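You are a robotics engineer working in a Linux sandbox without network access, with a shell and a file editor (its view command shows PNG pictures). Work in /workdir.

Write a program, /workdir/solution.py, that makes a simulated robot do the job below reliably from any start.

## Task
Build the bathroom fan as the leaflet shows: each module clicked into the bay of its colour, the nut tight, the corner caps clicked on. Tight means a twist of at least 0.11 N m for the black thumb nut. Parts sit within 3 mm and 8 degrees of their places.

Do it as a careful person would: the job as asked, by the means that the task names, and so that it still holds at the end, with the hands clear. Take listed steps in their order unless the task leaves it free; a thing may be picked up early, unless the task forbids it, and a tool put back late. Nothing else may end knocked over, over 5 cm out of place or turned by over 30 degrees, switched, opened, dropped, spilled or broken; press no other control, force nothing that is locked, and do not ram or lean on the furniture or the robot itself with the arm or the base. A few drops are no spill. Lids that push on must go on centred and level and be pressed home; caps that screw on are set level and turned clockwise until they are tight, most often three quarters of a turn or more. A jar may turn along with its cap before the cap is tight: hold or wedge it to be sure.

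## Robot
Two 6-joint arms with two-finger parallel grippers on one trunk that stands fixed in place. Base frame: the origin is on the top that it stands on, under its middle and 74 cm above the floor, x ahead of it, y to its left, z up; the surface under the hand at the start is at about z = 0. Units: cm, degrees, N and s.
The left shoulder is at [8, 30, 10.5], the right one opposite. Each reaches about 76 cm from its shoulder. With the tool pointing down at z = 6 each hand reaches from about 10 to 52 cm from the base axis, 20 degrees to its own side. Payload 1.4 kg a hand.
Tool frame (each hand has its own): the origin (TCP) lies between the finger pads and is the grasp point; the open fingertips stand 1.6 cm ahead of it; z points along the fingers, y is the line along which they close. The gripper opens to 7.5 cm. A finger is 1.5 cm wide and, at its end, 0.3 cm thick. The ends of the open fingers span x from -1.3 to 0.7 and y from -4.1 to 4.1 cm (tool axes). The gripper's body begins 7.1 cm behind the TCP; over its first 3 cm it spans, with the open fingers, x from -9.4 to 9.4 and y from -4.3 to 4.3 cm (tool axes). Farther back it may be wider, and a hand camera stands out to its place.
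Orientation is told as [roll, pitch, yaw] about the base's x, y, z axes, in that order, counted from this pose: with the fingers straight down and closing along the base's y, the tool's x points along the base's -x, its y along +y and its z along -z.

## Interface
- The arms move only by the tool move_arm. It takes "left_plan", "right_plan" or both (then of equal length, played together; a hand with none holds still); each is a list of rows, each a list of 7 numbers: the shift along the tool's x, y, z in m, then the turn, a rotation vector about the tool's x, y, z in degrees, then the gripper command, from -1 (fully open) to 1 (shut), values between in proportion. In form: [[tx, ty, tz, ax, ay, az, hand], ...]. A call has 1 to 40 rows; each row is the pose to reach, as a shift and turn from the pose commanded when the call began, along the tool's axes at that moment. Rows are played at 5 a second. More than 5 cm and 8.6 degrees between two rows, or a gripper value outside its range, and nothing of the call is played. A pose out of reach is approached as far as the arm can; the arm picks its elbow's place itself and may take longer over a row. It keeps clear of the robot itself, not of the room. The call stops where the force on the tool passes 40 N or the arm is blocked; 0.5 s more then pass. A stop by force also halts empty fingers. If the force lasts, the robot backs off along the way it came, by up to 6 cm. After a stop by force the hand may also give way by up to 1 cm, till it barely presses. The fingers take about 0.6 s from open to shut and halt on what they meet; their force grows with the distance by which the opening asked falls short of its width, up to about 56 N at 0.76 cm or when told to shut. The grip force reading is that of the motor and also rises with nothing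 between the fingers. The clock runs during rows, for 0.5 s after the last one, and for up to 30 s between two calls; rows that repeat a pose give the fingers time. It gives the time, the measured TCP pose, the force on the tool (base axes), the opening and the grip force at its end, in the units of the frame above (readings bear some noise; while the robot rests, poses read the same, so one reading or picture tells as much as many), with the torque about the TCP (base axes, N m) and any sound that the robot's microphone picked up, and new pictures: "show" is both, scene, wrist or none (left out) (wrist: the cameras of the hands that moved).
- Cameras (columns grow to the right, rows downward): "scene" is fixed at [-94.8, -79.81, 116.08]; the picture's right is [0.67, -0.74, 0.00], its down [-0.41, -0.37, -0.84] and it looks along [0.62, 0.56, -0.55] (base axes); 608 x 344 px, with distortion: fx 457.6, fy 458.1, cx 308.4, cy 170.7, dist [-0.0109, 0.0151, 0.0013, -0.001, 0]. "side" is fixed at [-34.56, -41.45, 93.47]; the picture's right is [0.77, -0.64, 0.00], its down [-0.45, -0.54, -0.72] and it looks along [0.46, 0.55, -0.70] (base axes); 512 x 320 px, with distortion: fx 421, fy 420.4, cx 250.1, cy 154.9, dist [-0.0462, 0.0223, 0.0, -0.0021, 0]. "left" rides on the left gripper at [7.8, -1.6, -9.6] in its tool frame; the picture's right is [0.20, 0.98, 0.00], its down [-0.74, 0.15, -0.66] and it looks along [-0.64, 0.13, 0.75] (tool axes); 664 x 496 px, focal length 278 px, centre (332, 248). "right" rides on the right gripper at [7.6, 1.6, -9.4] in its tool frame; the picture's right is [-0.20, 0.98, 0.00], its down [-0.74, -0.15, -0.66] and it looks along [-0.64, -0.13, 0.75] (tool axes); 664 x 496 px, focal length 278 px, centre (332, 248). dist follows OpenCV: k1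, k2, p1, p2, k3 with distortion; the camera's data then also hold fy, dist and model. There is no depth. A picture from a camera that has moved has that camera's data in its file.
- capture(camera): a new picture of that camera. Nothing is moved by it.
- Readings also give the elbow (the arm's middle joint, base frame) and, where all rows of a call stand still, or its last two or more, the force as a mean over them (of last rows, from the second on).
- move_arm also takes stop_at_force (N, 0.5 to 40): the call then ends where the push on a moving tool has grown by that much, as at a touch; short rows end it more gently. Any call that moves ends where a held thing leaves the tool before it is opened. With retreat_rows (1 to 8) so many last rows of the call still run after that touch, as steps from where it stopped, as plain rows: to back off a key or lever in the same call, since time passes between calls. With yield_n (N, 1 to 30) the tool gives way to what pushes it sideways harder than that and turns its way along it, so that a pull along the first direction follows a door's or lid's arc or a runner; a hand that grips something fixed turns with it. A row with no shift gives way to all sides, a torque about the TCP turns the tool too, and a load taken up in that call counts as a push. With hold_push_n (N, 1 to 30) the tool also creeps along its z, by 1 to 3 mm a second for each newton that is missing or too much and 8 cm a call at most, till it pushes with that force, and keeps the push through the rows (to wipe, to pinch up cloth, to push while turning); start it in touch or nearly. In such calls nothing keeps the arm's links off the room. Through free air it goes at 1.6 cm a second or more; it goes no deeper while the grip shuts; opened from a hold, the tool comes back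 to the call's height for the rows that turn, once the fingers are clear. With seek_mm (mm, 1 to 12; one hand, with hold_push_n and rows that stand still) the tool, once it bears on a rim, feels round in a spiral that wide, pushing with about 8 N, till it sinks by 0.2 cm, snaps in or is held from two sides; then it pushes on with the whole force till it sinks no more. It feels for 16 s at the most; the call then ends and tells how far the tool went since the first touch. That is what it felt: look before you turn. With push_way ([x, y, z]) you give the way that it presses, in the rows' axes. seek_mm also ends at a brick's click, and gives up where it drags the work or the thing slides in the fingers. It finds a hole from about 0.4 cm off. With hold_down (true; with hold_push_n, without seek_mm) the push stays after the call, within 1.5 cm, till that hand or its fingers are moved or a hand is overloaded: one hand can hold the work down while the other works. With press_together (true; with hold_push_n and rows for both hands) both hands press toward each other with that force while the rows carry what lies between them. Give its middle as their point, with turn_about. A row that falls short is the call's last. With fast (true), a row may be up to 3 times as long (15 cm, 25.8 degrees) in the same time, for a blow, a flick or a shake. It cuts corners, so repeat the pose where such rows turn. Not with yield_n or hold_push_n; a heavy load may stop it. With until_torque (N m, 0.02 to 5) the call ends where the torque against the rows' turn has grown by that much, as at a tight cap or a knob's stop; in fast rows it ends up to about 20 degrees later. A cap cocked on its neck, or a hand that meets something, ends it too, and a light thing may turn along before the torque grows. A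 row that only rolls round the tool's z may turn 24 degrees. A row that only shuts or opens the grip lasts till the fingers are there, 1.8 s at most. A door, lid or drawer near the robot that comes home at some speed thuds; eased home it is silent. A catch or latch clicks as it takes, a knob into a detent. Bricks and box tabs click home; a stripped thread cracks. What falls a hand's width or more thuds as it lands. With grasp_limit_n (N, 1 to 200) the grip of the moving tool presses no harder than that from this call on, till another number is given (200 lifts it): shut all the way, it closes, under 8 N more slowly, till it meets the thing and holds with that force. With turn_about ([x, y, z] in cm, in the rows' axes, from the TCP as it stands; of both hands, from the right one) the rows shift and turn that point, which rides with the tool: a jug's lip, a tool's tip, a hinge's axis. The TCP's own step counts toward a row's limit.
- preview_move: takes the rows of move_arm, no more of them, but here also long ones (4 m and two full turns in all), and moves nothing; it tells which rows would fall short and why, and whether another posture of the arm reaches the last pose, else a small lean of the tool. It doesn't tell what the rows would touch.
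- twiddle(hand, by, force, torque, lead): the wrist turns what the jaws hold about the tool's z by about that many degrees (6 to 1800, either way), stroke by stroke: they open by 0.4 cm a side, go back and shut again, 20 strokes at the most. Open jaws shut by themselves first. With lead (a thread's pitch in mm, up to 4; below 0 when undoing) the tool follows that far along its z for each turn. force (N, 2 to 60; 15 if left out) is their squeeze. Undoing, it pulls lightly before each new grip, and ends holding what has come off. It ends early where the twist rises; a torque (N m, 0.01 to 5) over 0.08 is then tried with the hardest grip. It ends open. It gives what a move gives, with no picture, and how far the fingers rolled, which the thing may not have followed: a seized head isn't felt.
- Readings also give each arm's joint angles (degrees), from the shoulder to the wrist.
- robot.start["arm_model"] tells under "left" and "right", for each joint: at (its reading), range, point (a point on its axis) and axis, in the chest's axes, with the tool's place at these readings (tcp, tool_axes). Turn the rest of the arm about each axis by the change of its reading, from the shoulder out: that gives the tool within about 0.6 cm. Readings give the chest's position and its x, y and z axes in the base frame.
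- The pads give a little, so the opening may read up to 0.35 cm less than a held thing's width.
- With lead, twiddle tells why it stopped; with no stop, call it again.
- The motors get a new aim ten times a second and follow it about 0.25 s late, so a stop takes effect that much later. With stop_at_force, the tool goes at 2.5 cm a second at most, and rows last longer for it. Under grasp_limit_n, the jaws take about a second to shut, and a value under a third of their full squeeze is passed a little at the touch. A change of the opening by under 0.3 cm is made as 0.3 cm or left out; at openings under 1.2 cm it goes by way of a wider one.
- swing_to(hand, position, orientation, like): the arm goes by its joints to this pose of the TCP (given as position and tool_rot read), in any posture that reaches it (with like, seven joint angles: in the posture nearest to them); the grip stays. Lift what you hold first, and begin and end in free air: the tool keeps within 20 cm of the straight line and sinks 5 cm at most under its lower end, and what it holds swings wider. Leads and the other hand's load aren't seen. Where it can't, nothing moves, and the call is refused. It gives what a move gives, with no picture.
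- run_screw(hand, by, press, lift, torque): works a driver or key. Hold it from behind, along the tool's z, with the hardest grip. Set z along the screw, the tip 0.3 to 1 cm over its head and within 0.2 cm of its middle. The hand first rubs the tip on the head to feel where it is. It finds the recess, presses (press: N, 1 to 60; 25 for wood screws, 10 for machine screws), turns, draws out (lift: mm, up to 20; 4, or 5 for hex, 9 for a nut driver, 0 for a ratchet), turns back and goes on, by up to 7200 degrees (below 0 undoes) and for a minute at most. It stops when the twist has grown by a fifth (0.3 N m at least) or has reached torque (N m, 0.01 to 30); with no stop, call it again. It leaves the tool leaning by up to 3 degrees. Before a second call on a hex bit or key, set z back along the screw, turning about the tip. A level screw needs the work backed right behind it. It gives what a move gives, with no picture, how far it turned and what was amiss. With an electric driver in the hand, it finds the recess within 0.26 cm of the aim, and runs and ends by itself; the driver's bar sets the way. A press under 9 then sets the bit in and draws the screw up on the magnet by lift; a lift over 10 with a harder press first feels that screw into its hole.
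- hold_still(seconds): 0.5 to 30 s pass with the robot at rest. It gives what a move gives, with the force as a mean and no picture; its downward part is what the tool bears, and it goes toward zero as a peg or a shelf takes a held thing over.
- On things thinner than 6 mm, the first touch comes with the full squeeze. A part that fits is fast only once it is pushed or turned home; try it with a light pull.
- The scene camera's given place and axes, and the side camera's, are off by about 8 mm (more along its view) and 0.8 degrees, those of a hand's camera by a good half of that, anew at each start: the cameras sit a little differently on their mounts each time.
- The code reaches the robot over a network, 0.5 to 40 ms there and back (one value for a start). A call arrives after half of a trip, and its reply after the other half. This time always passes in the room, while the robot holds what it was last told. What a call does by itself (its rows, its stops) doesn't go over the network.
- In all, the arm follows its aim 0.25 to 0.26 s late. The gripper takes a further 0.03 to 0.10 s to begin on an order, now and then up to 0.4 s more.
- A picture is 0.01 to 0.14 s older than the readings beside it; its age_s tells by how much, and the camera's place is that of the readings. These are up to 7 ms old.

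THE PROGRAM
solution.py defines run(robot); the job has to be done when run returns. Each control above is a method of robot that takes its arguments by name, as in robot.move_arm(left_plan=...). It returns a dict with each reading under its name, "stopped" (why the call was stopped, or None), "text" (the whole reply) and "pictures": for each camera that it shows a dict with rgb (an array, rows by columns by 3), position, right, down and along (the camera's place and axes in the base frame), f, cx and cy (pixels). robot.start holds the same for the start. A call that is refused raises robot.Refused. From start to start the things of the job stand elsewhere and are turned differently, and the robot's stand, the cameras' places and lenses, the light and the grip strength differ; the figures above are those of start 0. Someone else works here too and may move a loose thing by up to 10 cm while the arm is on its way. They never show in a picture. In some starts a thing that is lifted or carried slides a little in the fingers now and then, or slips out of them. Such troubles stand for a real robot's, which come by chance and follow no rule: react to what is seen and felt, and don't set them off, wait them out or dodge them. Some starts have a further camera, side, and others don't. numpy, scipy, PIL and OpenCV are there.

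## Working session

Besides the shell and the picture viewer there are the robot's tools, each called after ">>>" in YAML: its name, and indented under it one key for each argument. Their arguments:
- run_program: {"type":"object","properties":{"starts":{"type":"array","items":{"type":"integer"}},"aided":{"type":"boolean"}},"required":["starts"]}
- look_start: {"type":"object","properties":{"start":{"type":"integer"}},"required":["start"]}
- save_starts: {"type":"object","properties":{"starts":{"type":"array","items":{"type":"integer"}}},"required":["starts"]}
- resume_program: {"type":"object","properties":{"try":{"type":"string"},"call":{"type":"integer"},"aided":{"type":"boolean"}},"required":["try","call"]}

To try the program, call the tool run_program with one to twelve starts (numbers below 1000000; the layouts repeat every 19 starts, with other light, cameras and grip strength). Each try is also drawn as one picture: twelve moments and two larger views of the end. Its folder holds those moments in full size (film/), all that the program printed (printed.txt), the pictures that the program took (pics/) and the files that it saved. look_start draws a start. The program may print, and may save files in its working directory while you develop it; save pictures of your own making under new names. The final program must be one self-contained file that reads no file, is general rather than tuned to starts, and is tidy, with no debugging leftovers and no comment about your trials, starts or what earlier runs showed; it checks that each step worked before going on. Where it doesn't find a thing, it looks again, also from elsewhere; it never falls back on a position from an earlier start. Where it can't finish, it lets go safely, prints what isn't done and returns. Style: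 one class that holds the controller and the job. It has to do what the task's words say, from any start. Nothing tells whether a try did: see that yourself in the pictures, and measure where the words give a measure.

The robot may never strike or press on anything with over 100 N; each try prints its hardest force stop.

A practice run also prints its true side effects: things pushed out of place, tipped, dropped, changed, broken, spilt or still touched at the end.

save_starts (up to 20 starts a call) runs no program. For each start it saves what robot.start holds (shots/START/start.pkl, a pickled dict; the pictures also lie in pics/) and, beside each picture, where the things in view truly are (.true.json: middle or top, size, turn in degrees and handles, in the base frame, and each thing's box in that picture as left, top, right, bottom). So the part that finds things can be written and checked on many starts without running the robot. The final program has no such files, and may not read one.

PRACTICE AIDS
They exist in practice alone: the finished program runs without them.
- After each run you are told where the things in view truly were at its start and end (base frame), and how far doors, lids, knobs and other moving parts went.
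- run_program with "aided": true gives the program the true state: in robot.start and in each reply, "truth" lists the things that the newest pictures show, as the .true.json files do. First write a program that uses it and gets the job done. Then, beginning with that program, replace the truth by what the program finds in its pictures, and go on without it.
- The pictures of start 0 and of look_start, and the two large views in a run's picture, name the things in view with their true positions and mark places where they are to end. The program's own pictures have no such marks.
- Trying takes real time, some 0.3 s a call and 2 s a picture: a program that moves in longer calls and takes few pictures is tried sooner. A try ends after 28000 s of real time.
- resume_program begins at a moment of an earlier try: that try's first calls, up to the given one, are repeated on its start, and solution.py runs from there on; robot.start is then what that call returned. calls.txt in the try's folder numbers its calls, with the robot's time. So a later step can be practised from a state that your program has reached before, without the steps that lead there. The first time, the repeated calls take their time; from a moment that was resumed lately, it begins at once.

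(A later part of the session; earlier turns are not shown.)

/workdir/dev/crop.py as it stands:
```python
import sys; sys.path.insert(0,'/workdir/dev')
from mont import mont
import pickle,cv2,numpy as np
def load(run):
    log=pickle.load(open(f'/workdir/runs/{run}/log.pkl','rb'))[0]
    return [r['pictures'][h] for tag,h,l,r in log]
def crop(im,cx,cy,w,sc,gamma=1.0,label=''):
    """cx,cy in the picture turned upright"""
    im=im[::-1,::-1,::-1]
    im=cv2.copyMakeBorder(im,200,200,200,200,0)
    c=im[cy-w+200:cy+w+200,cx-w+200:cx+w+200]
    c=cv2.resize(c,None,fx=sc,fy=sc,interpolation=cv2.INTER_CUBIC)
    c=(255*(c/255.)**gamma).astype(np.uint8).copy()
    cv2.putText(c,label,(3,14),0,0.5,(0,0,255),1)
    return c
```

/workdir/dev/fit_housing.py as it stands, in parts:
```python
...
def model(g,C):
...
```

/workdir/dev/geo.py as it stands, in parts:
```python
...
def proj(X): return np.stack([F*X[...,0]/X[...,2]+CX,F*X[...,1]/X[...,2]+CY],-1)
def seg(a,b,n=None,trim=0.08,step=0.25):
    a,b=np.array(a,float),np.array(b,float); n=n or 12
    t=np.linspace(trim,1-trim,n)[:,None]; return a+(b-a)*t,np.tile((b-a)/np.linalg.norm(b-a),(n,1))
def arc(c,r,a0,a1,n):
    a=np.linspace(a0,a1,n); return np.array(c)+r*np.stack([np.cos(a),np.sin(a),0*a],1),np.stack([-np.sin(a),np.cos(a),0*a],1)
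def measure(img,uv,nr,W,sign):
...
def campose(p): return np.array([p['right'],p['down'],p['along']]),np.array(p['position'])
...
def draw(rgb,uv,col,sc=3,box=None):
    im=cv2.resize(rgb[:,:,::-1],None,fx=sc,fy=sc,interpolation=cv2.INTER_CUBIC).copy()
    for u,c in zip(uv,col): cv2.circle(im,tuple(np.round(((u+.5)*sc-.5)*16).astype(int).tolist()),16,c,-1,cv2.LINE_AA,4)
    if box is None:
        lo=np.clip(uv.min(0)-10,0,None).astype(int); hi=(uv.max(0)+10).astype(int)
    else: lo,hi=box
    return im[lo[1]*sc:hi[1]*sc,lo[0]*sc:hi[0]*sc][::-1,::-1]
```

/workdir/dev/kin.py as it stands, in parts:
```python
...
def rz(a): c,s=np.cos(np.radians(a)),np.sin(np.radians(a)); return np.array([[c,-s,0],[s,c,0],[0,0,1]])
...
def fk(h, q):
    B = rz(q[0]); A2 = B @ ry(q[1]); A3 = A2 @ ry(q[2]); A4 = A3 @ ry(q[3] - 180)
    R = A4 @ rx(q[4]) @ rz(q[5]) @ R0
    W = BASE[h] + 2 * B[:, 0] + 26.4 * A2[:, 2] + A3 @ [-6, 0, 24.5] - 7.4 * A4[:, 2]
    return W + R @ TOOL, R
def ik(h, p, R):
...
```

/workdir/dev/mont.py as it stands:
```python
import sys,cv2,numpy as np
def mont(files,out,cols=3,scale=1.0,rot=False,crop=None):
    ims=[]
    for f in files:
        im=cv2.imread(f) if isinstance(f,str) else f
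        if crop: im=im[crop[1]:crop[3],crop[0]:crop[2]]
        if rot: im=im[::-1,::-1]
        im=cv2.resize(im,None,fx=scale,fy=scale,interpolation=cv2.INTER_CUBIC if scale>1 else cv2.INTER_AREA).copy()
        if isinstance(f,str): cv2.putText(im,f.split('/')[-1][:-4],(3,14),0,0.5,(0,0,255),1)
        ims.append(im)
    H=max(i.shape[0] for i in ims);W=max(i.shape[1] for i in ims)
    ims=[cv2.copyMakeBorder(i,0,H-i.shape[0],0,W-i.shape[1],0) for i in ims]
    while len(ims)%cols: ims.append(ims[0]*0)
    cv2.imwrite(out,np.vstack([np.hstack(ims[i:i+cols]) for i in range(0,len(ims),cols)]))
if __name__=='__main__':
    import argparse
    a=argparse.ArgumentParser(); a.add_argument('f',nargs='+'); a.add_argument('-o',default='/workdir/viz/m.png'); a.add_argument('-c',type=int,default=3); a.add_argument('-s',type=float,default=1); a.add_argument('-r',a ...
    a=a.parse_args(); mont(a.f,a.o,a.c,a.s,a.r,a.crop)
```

```bash
cd /workdir/dev; cat > cal0.py <<'EOF'
from geo import *
from mont import mont
import io,contextlib
with contextlib.redirect_stdout(io.StringIO()):
    import fit_cal as fc
x=least_squares(fc.f,np.zeros(18),args=(np.r_[[2]*3,[2]*3,[3]*6,[.4]*3,[.5]*3],)).x
Hh=Rot.from_rotvec(x[3:6],degrees=True).as_matrix(); oh=np.array([26.5,25,7.3])
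def truecam(p):
    R,C=campose(p); Rt=R.T@fc.M.T; q=ik('left',C-Rt@fc.m,Rt); pp,R=fk('left',q+x[6:12])
    Rc=R@fc.M@Rot.from_rotvec(x[15:18],degrees=True).as_matrix(); C=pp+R@(fc.m+x[12:15])
    return (Hh.T@Rc).T,Hh.T@(C-oh-x[:3])+oh
log=fc.log; P=[r['pictures'][h] for t,h,l,r in log]
def rev(profile,C,n=60):
    """outline points of a turned shape, for drawing"""
    return np.concatenate([arc([0,0,z],r,0,6.28,max(12,int(n*r**.5)))[0] for r,z in profile])
def multi(views,c0,model,G,keys,Ws=(8,5,3,2,2),free=0.25,yaw=0,rot=0.3):
    off={i:np.zeros(6) for i in views}; G=dict(G); Y=rz(yaw)
    def cam(i,o):
        R,C=truecam(P[i]); return R@Y@Rot.from_rotvec(o[3:],degrees=True).as_matrix(),Rot.from_rotvec(o[3:],degrees=True).as_matrix().T@Y.T@(C-c0-o[:3])
    for it,W in enumerate(Ws):
        O={}
        for i in views:
            R,C=cam(i,off[i]); X,T,s=model(G,C); Xc=(X-C)@R.T; uv=proj(Xc); d=proj(Xc+.01*T@R.T)-uv; d/=np.linalg.norm(d,axis=1)[:,None]; nr=d[:,::-1]*[-1,1]
            o,st=measure(P[i]['rgb'].astype(np.float32),uv,nr,W,s); O[i]=(uv+nr*o[:,None],nr,np.minimum(st/30,1)*(uv>3).all(1)*(uv<[660,492]).all(1),C)
        ks=keys if it>=2 else []
        def f(v):
            g=dict(G,**dict(zip(ks,v))); out=[]
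            for j,i in enumerate(views):
                o=v[len(ks)+6*j:][:6]; R,C=cam(i,o); X=model(g,O[i][3])[0]
                out+=[((proj((X-C)@R.T)-O[i][0])*O[i][1]).sum(1)*O[i][2]]
            oo=v[len(ks):].reshape(-1,6); return np.concatenate(out+[((oo-oo.mean(0))/np.r_[[free]*3,[rot]*3]).ravel(),oo.mean(0)*[.5,.5,10,5,5,.1]])
        r=least_squares(f,np.r_[[G[k] for k in ks],np.concatenate([off[i] for i in views])],loss='soft_l1',f_scale=W/5,max_nfev=20)
        G.update(zip(ks,r.x)); off={i:r.x[len(ks)+6*j:][:6] for j,i in enumerate(views)}
    print({k:round(float(G[k]),3) for k in keys},'med',np.median(abs(r.fun)).round(2)); print({i:off[i][:3].round(2).tolist() for i in views})
    return G,{i:cam(i,off[i]) for i in views}
def cat(*E): return np.concatenate([e[0][0] for e in E]),np.concatenate([e[0][1] for e in E]),np.concatenate([np.full(len(e[0][0]),e[1]) for e in E])
def cyl(C,r,z0,z1,top=0,side=0,bottom=True,n=36):
    ph=np.arctan2(C[1],C[0]); a=np.arccos(min(r/np.hypot(*C[:2]),.999)); E=[(arc([0,0,z1],r,0,6.2,n),top)]
    if bottom: E.append((arc([0,0,z0],r,ph-a*.9,ph+a*.9,n//3),side))
    for sg in (-1,1):
        u=r*np.array([np.cos(ph+sg*a),np.sin(ph+sg*a)]); E.append((seg([*u,z0],[*u,z1],5,.2),0))
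    return E
def show(cams,X,out='/workdir/viz/m.png',size=400,cols=4,gamma=.7):
    ims=[]
    for i,(R,C) in cams.items():
        uv=proj(((X(C) if callable(X) else X)-C)@R.T); c=(uv.min(0)+uv.max(0))/2; w=int((uv.max(0)-uv.min(0)).max()/2+8); lo=np.clip(c-w,0,None).astype(int)
        im=draw((255*(P[i]['rgb']/255.)**gamma).astype(np.uint8),uv,[(255,0,255)]*len(uv),max(1,round(size/2/w)),(lo,lo+2*w)); ims.append(im.copy())
    return ims
EOF
cat > fit_parts.py <<'EOF'
from cal0 import *
ims=[]
print('motor')
def mm(g,C): return cat((arc([0,0,g['z']],g['r'],0,6.2,40),-1),(arc([0,0,7.2],g['tr'],0,5.6,8),0))
G,cams=multi([5,17,18,23],np.array([15.5,42.9,0]),mm,dict(z=3.4,r=2.05,tr=.22),['z','r'],(10,6,3,2,2),0.1,175)
prof=[(G['r'],G['z']),(.22,7.2),(.3,6.2),(2.08,0)]
ims+=show(cams,np.concatenate([rev(prof,0,20),[[sx*2.45,sy*.3,z] for sx in (-1,1) for sy in (-1,1) for z in (0,1.)]]))
print('impeller')
def mi(g,C): return cat((arc([0,0,g['z']],g['r'],0,6.2,40),0),(arc([0,0,g['z']],g['c'],0,6.2,16),1))
G,cams=multi([19,20,21,22],np.array([20.5,63.3,0]),mi,dict(z=2.4,r=1.3,c=.42),['r','c','z'],(10,6,3,2,2),0.1,104)
ims+=show(cams,rev([(G['r'],G['z']),(G['c'],G['z']),(4.3,0),(4.3,1.)],0,20))
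print('nut')
def mc(g,C): return cat(*cyl(C,g['r'],0,g['z']))
G,cams=multi([25,26],np.array([7.8,16.1,0]),mc,dict(z=1.4,r=1.1),['r','z'],(10,6,3,2,2),0.1)
ims+=show(cams,lambda C:mc(G,C)[0])
print('cap')
G,cams=multi([29,30],np.array([28.5,11.9,0]),mc,dict(z=1.4,r=.8),['r','z'],(10,6,3,2,2),0.1)
ims+=show(cams,lambda C:mc(G,C)[0])
mont(ims,'/workdir/viz/m.png',4)
EOF
time python3 fit_parts.py
```

```text
motor
{'z': 3.607, 'r': 2.056} med 0.16
{5: [-0.08, -0.03, -0.05], 17: [0.04, 0.05, -0.03], 18: [-0.07, 0.15, -0.11], 23: [-0.1, 0.0, -0.07]}
impeller
{'r': 1.592, 'c': 0.458, 'z': 2.598} med 0.2
{19: [-0.0, 0.26, 0.01], 20: [-0.17, 0.23, -0.03], 21: [-0.16, 0.29, 0.0], 22: [0.07, 0.23, 0.01]}
nut
{'r': 1.649, 'z': 0.849} med 0.25
{25: [0.18, -0.05, -0.02], 26: [0.23, 0.04, 0.04]}
cap
{'r': 0.777, 'z': 1.366} med 0.16
{29: [0.05, -0.03, 0.02], 30: [-0.05, -0.09, -0.02]}
real	0m8.237s
user	0m7.447s
sys	0m0.420s
```

View /workdir/viz/m.png

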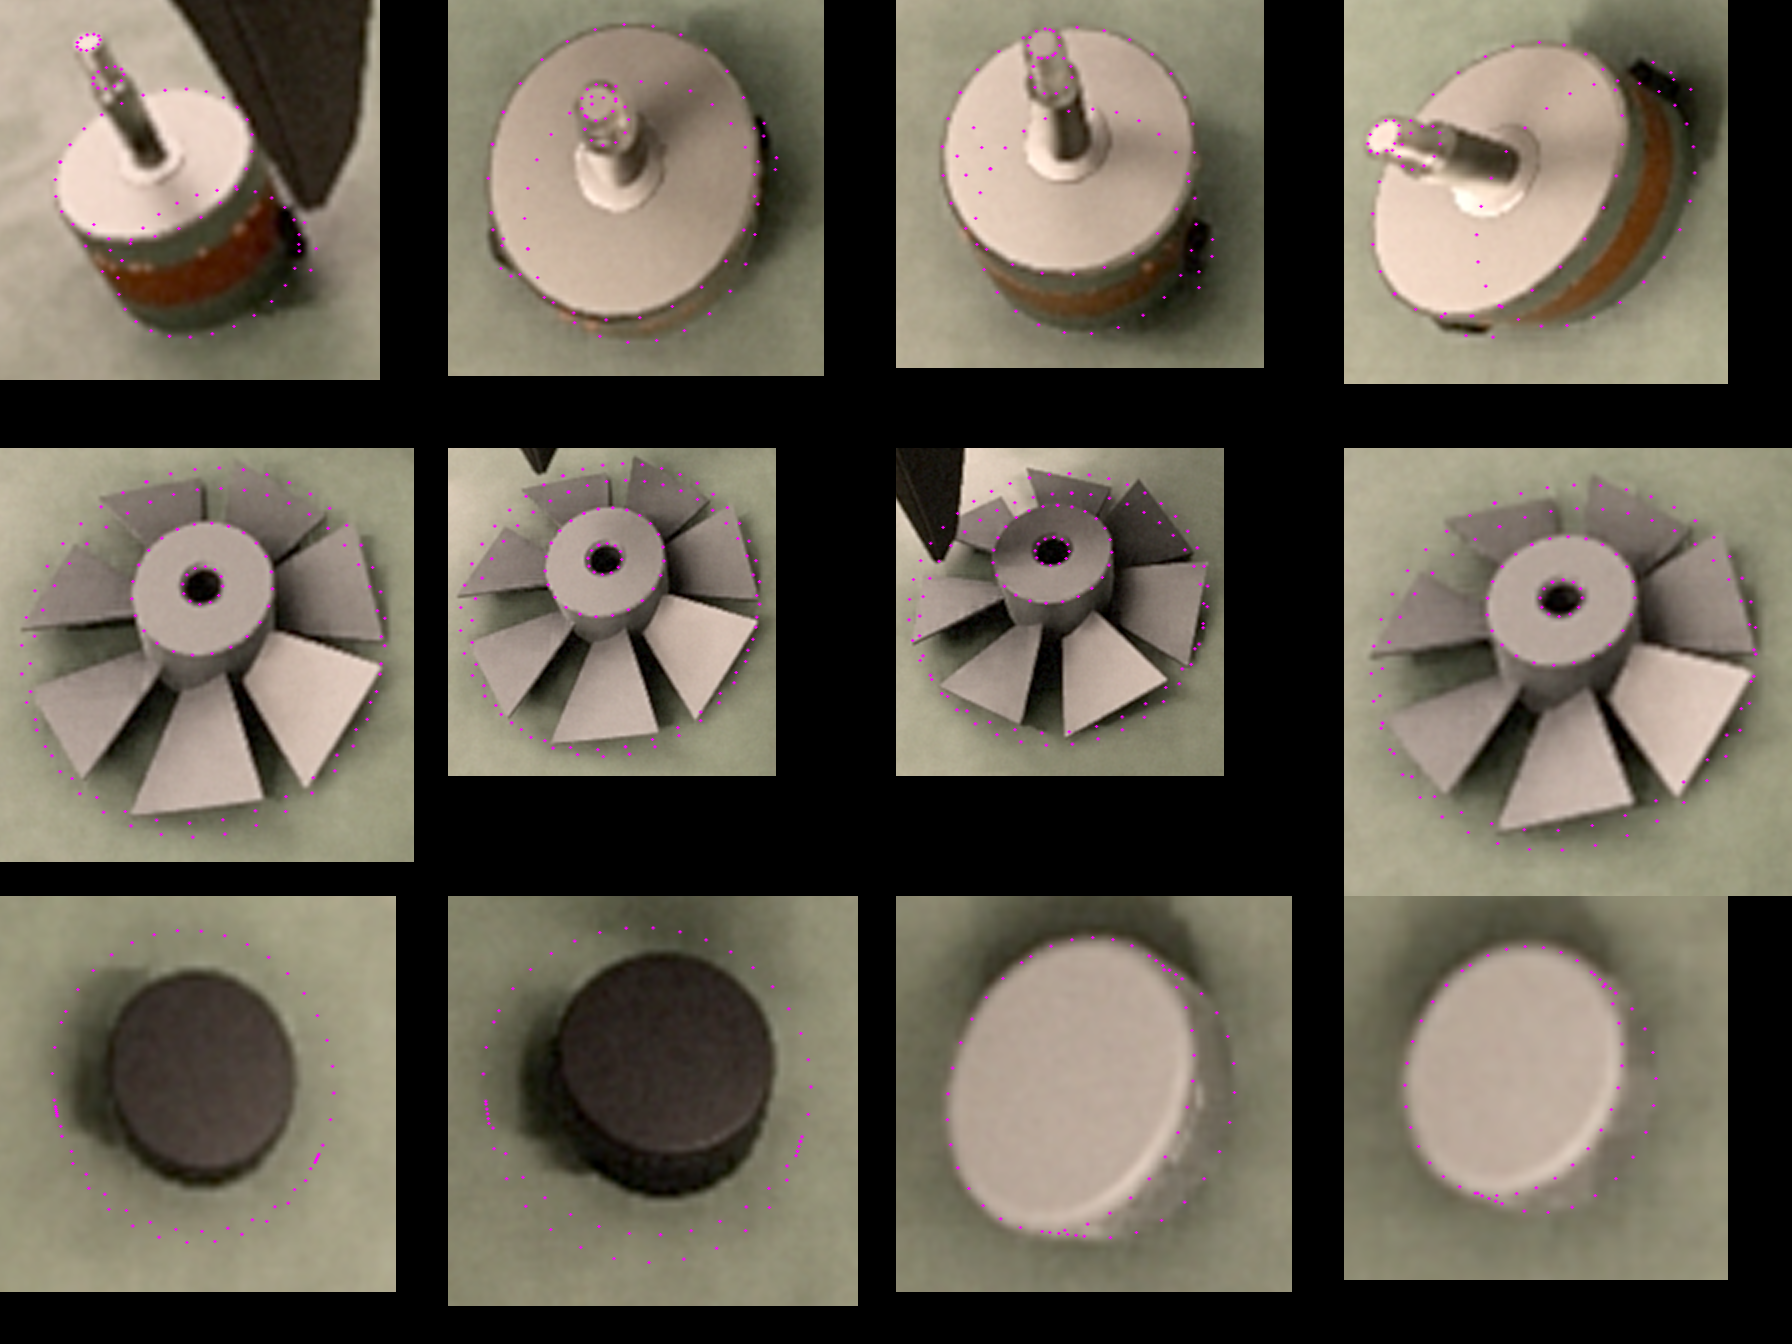

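```bash
cd /workdir/dev; cat > fit_parts2.py <<'EOF'
from cal0 import *
cs=np.array([(-1,-1),(1,-1),(1,1),(-1,1)])
def mg(g,C):
    E=[]
    for k in range(4):
        a,b=cs[k],cs[(k+1)%4]
        E+=[(seg([*(a*8),g['z']],[*(b*8),g['z']],30),-1),(arc([*(a*g['h']),g['z']],g['hr'],0,6,12),1)]
    ph=np.arctan2(C[1],C[0]); E+=[(arc([0,0,g['kz']],g['kr'],ph+2,ph+4.3,16),-1)]
    return cat(*E)
G,cams=multi([2,3,13,14,15,16,17,23],np.array([32.7,47.2,0]),mg,dict(z=2.2,h=6.57,hr=.4,kz=3.8,kr=1.5),['z','h','hr','kr'],(10,6,3,2,2),0.1,-83)
ims=show({i:cams[i] for i in (14,15)},lambda C:np.concatenate([mg(G,C)[0],rev([(G['kr'],G['z'])],0,20)]),size=900,gamma=1.3)
# top views
def ortho(i,cam,z,ext,sc):
    R,C=cam; g=np.stack(np.meshgrid(np.arange(-ext,ext,1/sc),np.arange(-ext,ext,1/sc)),-1); X=np.concatenate([g,np.full(g.shape[:2]+(1,),z)],-1)
    uv=proj((X-C)@R.T).astype(np.float32); return cv2.remap(P[i]['rgb'][:,:,::-1].copy(),uv[...,0],uv[...,1],cv2.INTER_CUBIC)
o=ortho(15,cams[15],G['z'],9,50); ims.append(o)
g=o[:,:,1].astype(float)
for name,p in (('x',g[450+40:450+60].mean(0)),('y',g[:,450+40:450+60].mean(1))):
    t=(p>120).astype(int); print(name,[(round((k+.5)/50-9,2),int(t[k+1])) for k in np.nonzero(np.diff(t))[0]])
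mont(ims,'/workdir/viz/m.png',3,0.7)
EOF
python3 fit_parts2.py; cd ..; python3 - <<'EOF'
import sys; sys.path.insert(0,'dev')
from crop import *
P=load('004_start0')
g=lambda im:(255*(im/255.)**.5).astype(np.uint8)
mont([g(P[i]['rgb'][::-1,::-1,::-1][:320,100:580]) for i in (7,8,9,11)],'viz/m2.png',2,1.8)
EOF
```

```text
{'z': 2.329, 'h': 6.584, 'hr': 0.388, 'kr': 1.932} med 0.09
{2: [-0.49, -0.53, 0.24], 3: [-0.06, -0.15, -0.21], 13: [0.11, 0.21, -0.07], 14: [-0.0, 0.2, -0.09], 15: [0.08, 0.0, -0.09], 16: [-0.55, 0.04, 0.11], 17: [-0.01, -0.01, -0.11], 23: [-0.75, -0.39, 0.24]}
x [(np.float64(-8.03), 1), (np.float64(-5.15), 0), (np.float64(-4.69), 1), (np.float64(-4.17), 0), (np.float64(-3.79), 1), (np.float64(-3.27), 0), (np.float64(-2.89), 1), (np.float64(-2.43), 0), (np.float64(-2.31), 1), (np.float64(2.03), 0), (np.float64(2.41), 1), (np.float64(2.89), 0), (np.float64(3.29), 1), (np.float64(3.79), 0), (np.float64(4.17), 1), (np.float64(4.69), 0), (np.float64(5.47), 1), (np.float64(7.99), 0)]
y [(np.float64(-8.77), 0), (np.float64(-8.01), 1), (np.float64(-5.17), 0), (np.float64(-4.75), 1), (np.float64(-4.21), 0), (np.float64(-3.87), 1), (np.float64(-3.31), 0), (np.float64(-2.99), 1), (np.float64(-2.41), 0), (np.float64(-1.81), 1), (np.float64(2.77), 0), (np.float64(3.27), 1), (np.float64(3.73), 0), (np.float64(4.15), 1), (np.float64(4.65), 0), (np.float64(5.15), 1), (np.float64(8.03), 0)]
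```

View /workdir/viz/m.png

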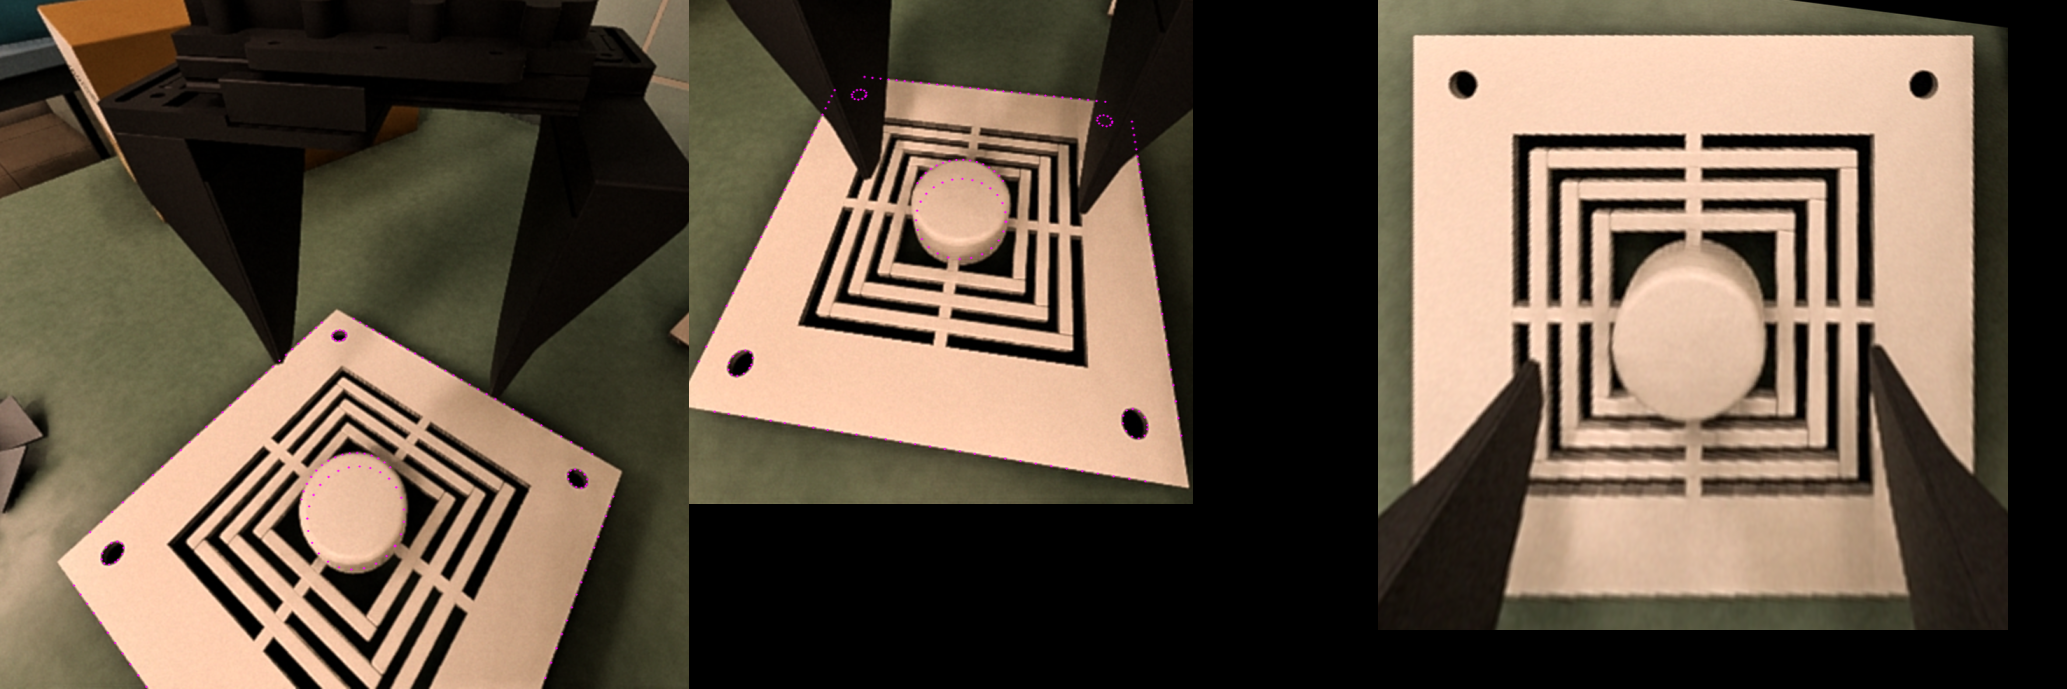

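View /workdir/viz/m2.png

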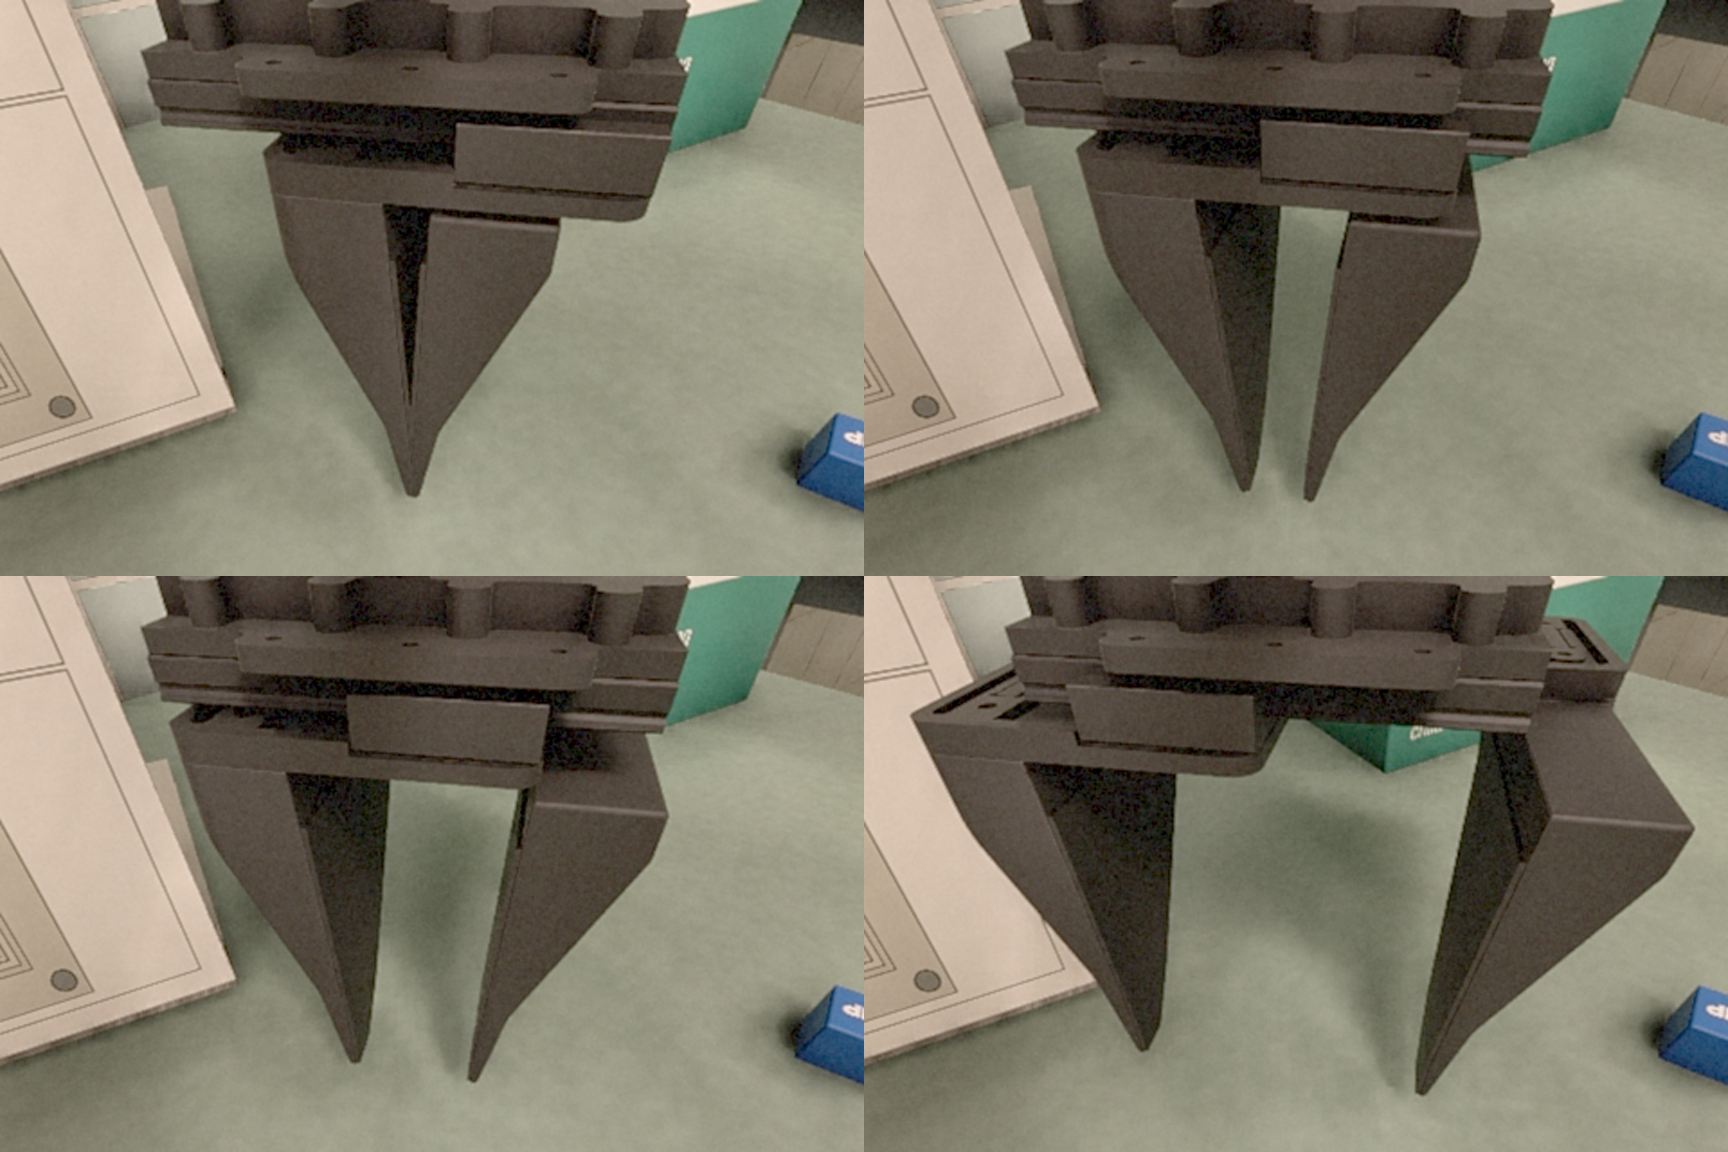

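```bash
cd /workdir/dev; cat > fit_fing.py <<'EOF'
from geo import *
import glob
# mean of given mounts over starts
for h in ('left','right'):
    m=[];M=[]
    for s in range(19):
        d=pickle.load(open(f'/workdir/shots/{s}/start.pkl','rb')); a=d['arm_model'][h]; R=np.array(a['tool_axes']).T; Rc,C=campose(d['pictures'][h])
        m.append(R.T@(C-np.array(d[h+'_position']))); M.append(R.T@Rc.T)
    r=Rot.from_matrix(M); print(h,np.mean(m,0),np.std(m,0),r.mean().as_matrix().T.round(4).tolist(),(r*r.mean().inv()).as_rotvec(degrees=True).std(0))
    if h=='left': m0,M0=np.mean(m,0),r.mean().as_matrix()
def ray(x,y): 
    u,v=663-((x+.5)/1.8-.5+100),495-((y+.5)/1.8-.5); return M0@[(u-CX)/F,(v-CY)/F,1]
def tri(obs,side):
    A=0;b=0
    for w,(x,y) in obs.items():
        d=ray(x,y); d/=np.linalg.norm(d); Pm=np.eye(3)-np.outer(d,d); A=A+Pm; b=b+Pm@(m0-[0,side*w/2,0])
    return np.linalg.solve(A,b)
Lf={'tipFI':{7.5:(284,474),3:(360,487),1.5:(386,490)},'tipFO':{7.5:(277,473),3:(352,486),0:(407,495)},'tipB':{7.5:(297,450),3:(371,460)},'innerFtop':{7.5:(162,187),3:(287,197),0:(384,205)},'kink':{3:(325,418),0:(387,425)},'shoulder':{7.5:(107,250),3:(210,268),0:(294,278)},'top':{7.5:(70,180),3:(187,190),0:(274,197)},'carr':{7.5:(49,140),3:(171,146),0:(264,153)},'padtop':{7.5:(178,238),3:(304,250),0:(390,258)}}
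Rf={'tipFI':{7.5:(552,518),3:(469,504),1.5:(441,499)},'tipFO':{7.5:(561,519),3:(477,506),0:(419,496)},'kink':{7.5:(613,448),3:(506,440),0:(438,432)},'shoulder':{7.5:(804,300),3:(652,284),0:(551,272)},'corner':{7.5:(829,251),3:(668,238),0:(560,227)},'cornerI':{7.5:(688,242),3:(537,230),0:(432,220)},'padtop':{7.5:(664,284),3:(522,272),0:(425,262)}}
for k,v in Lf.items(): print('+y',k,tri(v,1))
for k,v in Rf.items(): print('-y',k,tri(v,-1))
EOF
python3 fit_fing.py; cd ..; python3 - <<'EOF'
import sys; sys.path.insert(0,'dev')
from crop import *
ims=[]
for s in (1,2,3,4,5,6):
  for h in ('left','right'):
    im=cv2.imread(f'shots/{s}/pics/000_{h}.png')[::-1,::-1][200:320,200:460]
    ims.append((255*(im/255.)**.5).astype(np.uint8))
mont(ims,'viz/m.png',4,1.7)
EOF
```

```text
left [ 7.805 -1.618 -9.562] [0.039 0.04  0.015] [[0.203, 0.9792, -0.0], [-0.7386, 0.1531, -0.6565], [-0.6428, 0.1333, 0.7543]] [0.04  0.057 0.048]
right [ 7.791  1.658 -9.594] [0.092 0.074 0.061] [[-0.2028, 0.9792, 0.0001], [-0.7387, -0.1529, -0.6565], [-0.6428, -0.1332, 0.7544]] [0.039 0.06  0.045]
+y tipFI [-0.05   0.144  1.767]
+y tipFO [0.088 0.282 1.6  ]
+y tipB [-0.915  0.055  1.653]
+y innerFtop [ 0.229  0.5   -6.169]
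+y kink [ 0.138  0.687 -1.094]
+y shoulder [ 0.213  2.252 -4.785]
+y top [ 0.052  2.382 -6.058]
+y carr [ 0.06   2.396 -6.704]
+y padtop [ 0.447  0.344 -5.427]
-y tipFI [-0.105  0.09   1.792]
-y tipFO [ 0.104 -0.102  1.505]
-y kink [ 0.256 -0.537 -1.425]
-y shoulder [ 0.157 -2.243 -5.324]
-y corner [ 0.005 -2.247 -5.999]
-y cornerI [ 0.191 -0.315 -6.018]
-y padtop [ 0.223 -0.213 -5.338]
```

View /workdir/viz/m.png

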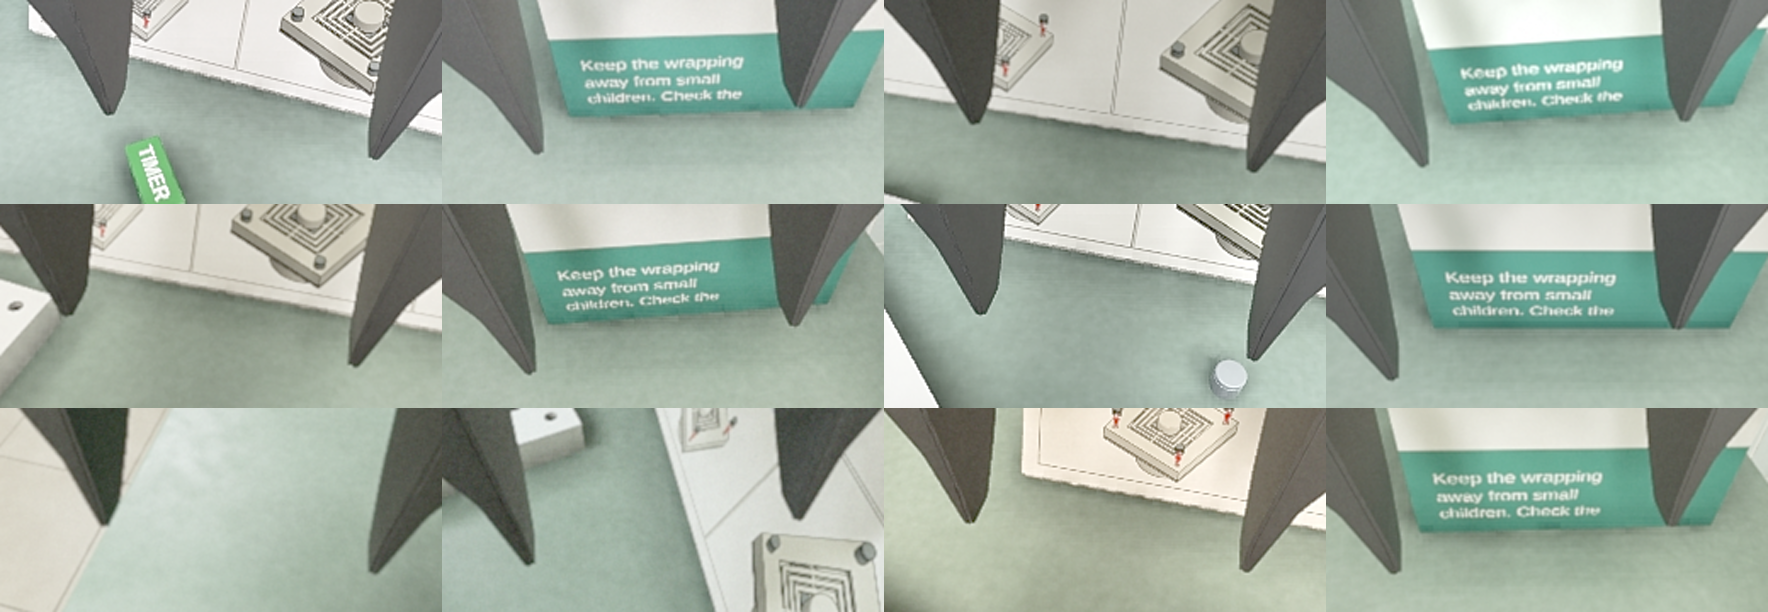

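```bash
cd /workdir/dev; df -h /workdir | tail -1; du -sh ../runs; cat > fit_fing2.py <<'EOF'
from geo import *
from mont import mont
from scipy.sparse import lil_matrix
def mount(h):
    s=1 if h=='left' else -1
    return np.array([7.8,-1.63*s,-9.57]),np.array([[.203*s,.9792,0],[-.7386,.1531*s,-.6565],[-.6428,.1333*s,.7543]])
V=[]
for s in range(19):
    d=pickle.load(open(f'/workdir/shots/{s}/start.pkl','rb'))
    for h in('left','right'): V.append(((s,h),7.5,d['pictures'][h]['rgb']))
log=pickle.load(open('/workdir/runs/004_start0/log.pkl','rb'))[0]
for i,w in zip(range(7,12),(0,1.5,3,5.25,7.5)): V.append(((0,'left'),w,log[i][3]['pictures']['left']['rgb']))
G=dict(fx=.7,ty=.22,ky=.62,kz=-1.3,sy=2.25,sz=-5.1,b0=-.35,b1=-1.5,b2=-3.5,b3=-6.,iy=0.0,fy=0.03)
def model(g,w,h):
    X=[];T=[];S=[];N=[]
    for sd in(1,-1):
        def add(n,a,b,k,s,trim=.1):
            x,t=seg(a,b,k,trim); x=x+[0,w/2,0]; X.append(x*[1,sd,1]); T.append(t*[1,sd,1]); S.append(np.full(k,s*sd)); N.extend([n]*k)
        add('o1',[g['fx'],g['ty'],1.6],[g['fx'],g['ky'],g['kz']],14,-1)
        add('o2',[g['fx'],g['ky'],g['kz']],[g['fx'],g['sy'],g['sz']],14,-1)
        add('tip',[g['fx'],0,1.6],[g['fx'],g['ty'],1.6],2,-1,.4)
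        if sd*(-1.63 if h=='left' else 1.63)<w/2-1:
            add('e',[g['b0'],g['iy'],1.6],[g['fx'],g['iy'],1.6],5,-1,.2)
            Z=[1.6,-.5,-2.5,-5]
            for k in range(3): add('b%d'%k,[g['b%d'%(k+1)],g['iy'],Z[k+1]],[g['b%d'%k],g['iy'],Z[k]],8,-1)
        elif w>1: add('f',[g['fx'],g['fy'],-1],[g['fx'],g['fy'],1.6],8,-1)
    return np.concatenate(X),np.concatenate(T),np.concatenate(S),np.array(N)
cams=sorted({v[0] for v in V}); off={c:np.zeros(6) for c in cams}
def cam(c,o):
    m,M=mount(c[1]); return Rot.from_rotvec(o[3:],degrees=True).as_matrix()@M,m+o[:3]
def obs(v,W):
    R,C=cam(v[0],off[v[0]]); X,T,s,N=model(G,v[1],v[0][1]); Xc=(X-C)@R.T; uv=proj(Xc); d=proj(Xc+.01*T@R.T)-uv; d/=np.linalg.norm(d,axis=1)[:,None]; nr=d[:,::-1]*[-1,1]
    o,st=measure(v[2].astype(np.float32),uv,nr,W,s); return uv+nr*o[:,None],nr,np.minimum(st/30,1),N
def res(v,g,o,O):
    R,C=cam(v[0],o); return ((proj((model(g,v[1],v[0][1])[0]-C)@R.T)-O[0])*O[1]).sum(1)*O[2]/.3
pri=np.r_[[.3]*3,[.45]*3]
keys=list(G)
for it,W in enumerate((16,12,8,5,4,3,2,2)):
    O=[obs(v,W) for v in V]
    for c in cams:
        ii=[i for i,v in enumerate(V) if v[0]==c]
        off[c]=least_squares(lambda o:np.concatenate([res(V[i],G,o,O[i])*min(1,3/W) for i in ii]+[o/pri]),off[c],loss='soft_l1',max_nfev=6).x
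    if it<2: continue
    def f(x):
        g=dict(zip(keys,x)); oo=x[len(keys):].reshape(-1,6)
        return np.concatenate([res(v,g,oo[cams.index(v[0])],o) for v,o in zip(V,O)]+[(oo/pri).ravel()])
    x0=np.r_[[G[k] for k in keys],np.concatenate([off[c] for c in cams])]
    n=len(f(x0)); sp=lil_matrix((n,len(x0))); a=0
    for v,o in zip(V,O): j=len(keys)+6*cams.index(v[0]); sp[a:a+len(o[2]),:len(keys)]=1; sp[a:a+len(o[2]),j:j+6]=1; a+=len(o[2])
    for k in range(6*len(cams)): sp[a+k,len(keys)+k]=1
    r=least_squares(f,x0,loss='soft_l1',jac_sparsity=sp,max_nfev=8,x_scale='jac'); G=dict(zip(keys,r.x)); off={c:r.x[len(keys)+6*j:][:6] for j,c in enumerate(cams)}
print({k:round(float(v),3) for k,v in G.items()})
N=np.concatenate([o[3] for o in O]); e=r.fun[:len(N)]*.3
print({n:(np.median(e[N==n]).round(2).item(),np.median(abs(e[N==n])).round(2).item()) for n in set(N)})
A=np.array(list(off.values())); print('mean',A.mean(0),'sd',A.std(0),'start0',off[(0,'left')])
ims=[]
for v in (V[0],V[3],V[-4]):
    R,C=cam(v[0],off[v[0]]); uv=proj((model(G,v[1],v[0][1])[0]-C)@R.T); ims.append(draw((255*(v[2]/255.)**.6).astype(np.uint8),uv,[(255,0,255)]*len(uv),2,((90,190),(570,420))).copy())
mont(ims,'/workdir/viz/m.png',2)
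# stiffness
mv=pickle.load(open('/workdir/runs/004_start0/log.pkl','rb'))[1][-114:]
tau=[];dq=[]
for h,qb,qm,l in mv:
    p,R=fk(h,qm); J=[]
    for j in range(6):
        p2,R2=fk(h,qm+np.eye(6)[j]*.01); J.append(np.r_[(p2-p)/100,Rot.from_matrix(R2@R.T).as_rotvec()]/np.radians(.01))
    tau.append(np.array(J)@np.r_[l['left_force'],l['left_ft_torque']]); dq.append(np.radians(qm-qb))
tau,dq=np.array(tau),np.array(dq)
for j in range(6): print(j,np.polyfit(dq[:,j],tau[:,j],1),np.corrcoef(dq[:,j],tau[:,j])[0,1].round(2))
EOF
time python3 fit_fing2.py
```

```text
/dev/vda        252G  1.6G   80G   2% /
115M	../runs
{'fx': 1.421, 'ty': 0.351, 'ky': 0.683, 'kz': -1.536, 'sy': 2.82, 'sz': -8.264, 'b0': 0.142, 'b1': -1.776, 'b2': -3.328, 'b3': -5.1, 'iy': 0.081, 'fy': 0.017}
{np.str_('f'): (-0.01, 0.29), np.str_('b2'): (0.0, 0.3), np.str_('o1'): (-0.03, 0.12), np.str_('e'): (-0.02, 0.27), np.str_('o2'): (0.0, 0.14), np.str_('b1'): (-0.01, 0.17), np.str_('tip'): (0.06, 0.61), np.str_('b0'): (-0.01, 0.19)}
mean [-0.009  0.044 -0.918 -5.178 -0.025  0.009] sd [0.32  0.344 0.424 0.313 0.347 0.319] start0 [ 0.472  0.026 -1.238 -5.704 -0.084 -0.888]
0 [24.906 -0.001] 0.31
1 [-7.825  0.05 ] -0.16
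2 [54.412  0.345] 0.26
3 [0.764 0.22 ] 0.01
4 [ 1.476 -0.014] 0.06
5 [5.448 0.016] 0.39
real	0m30.318s
user	0m29.787s
sys	0m0.346s
```

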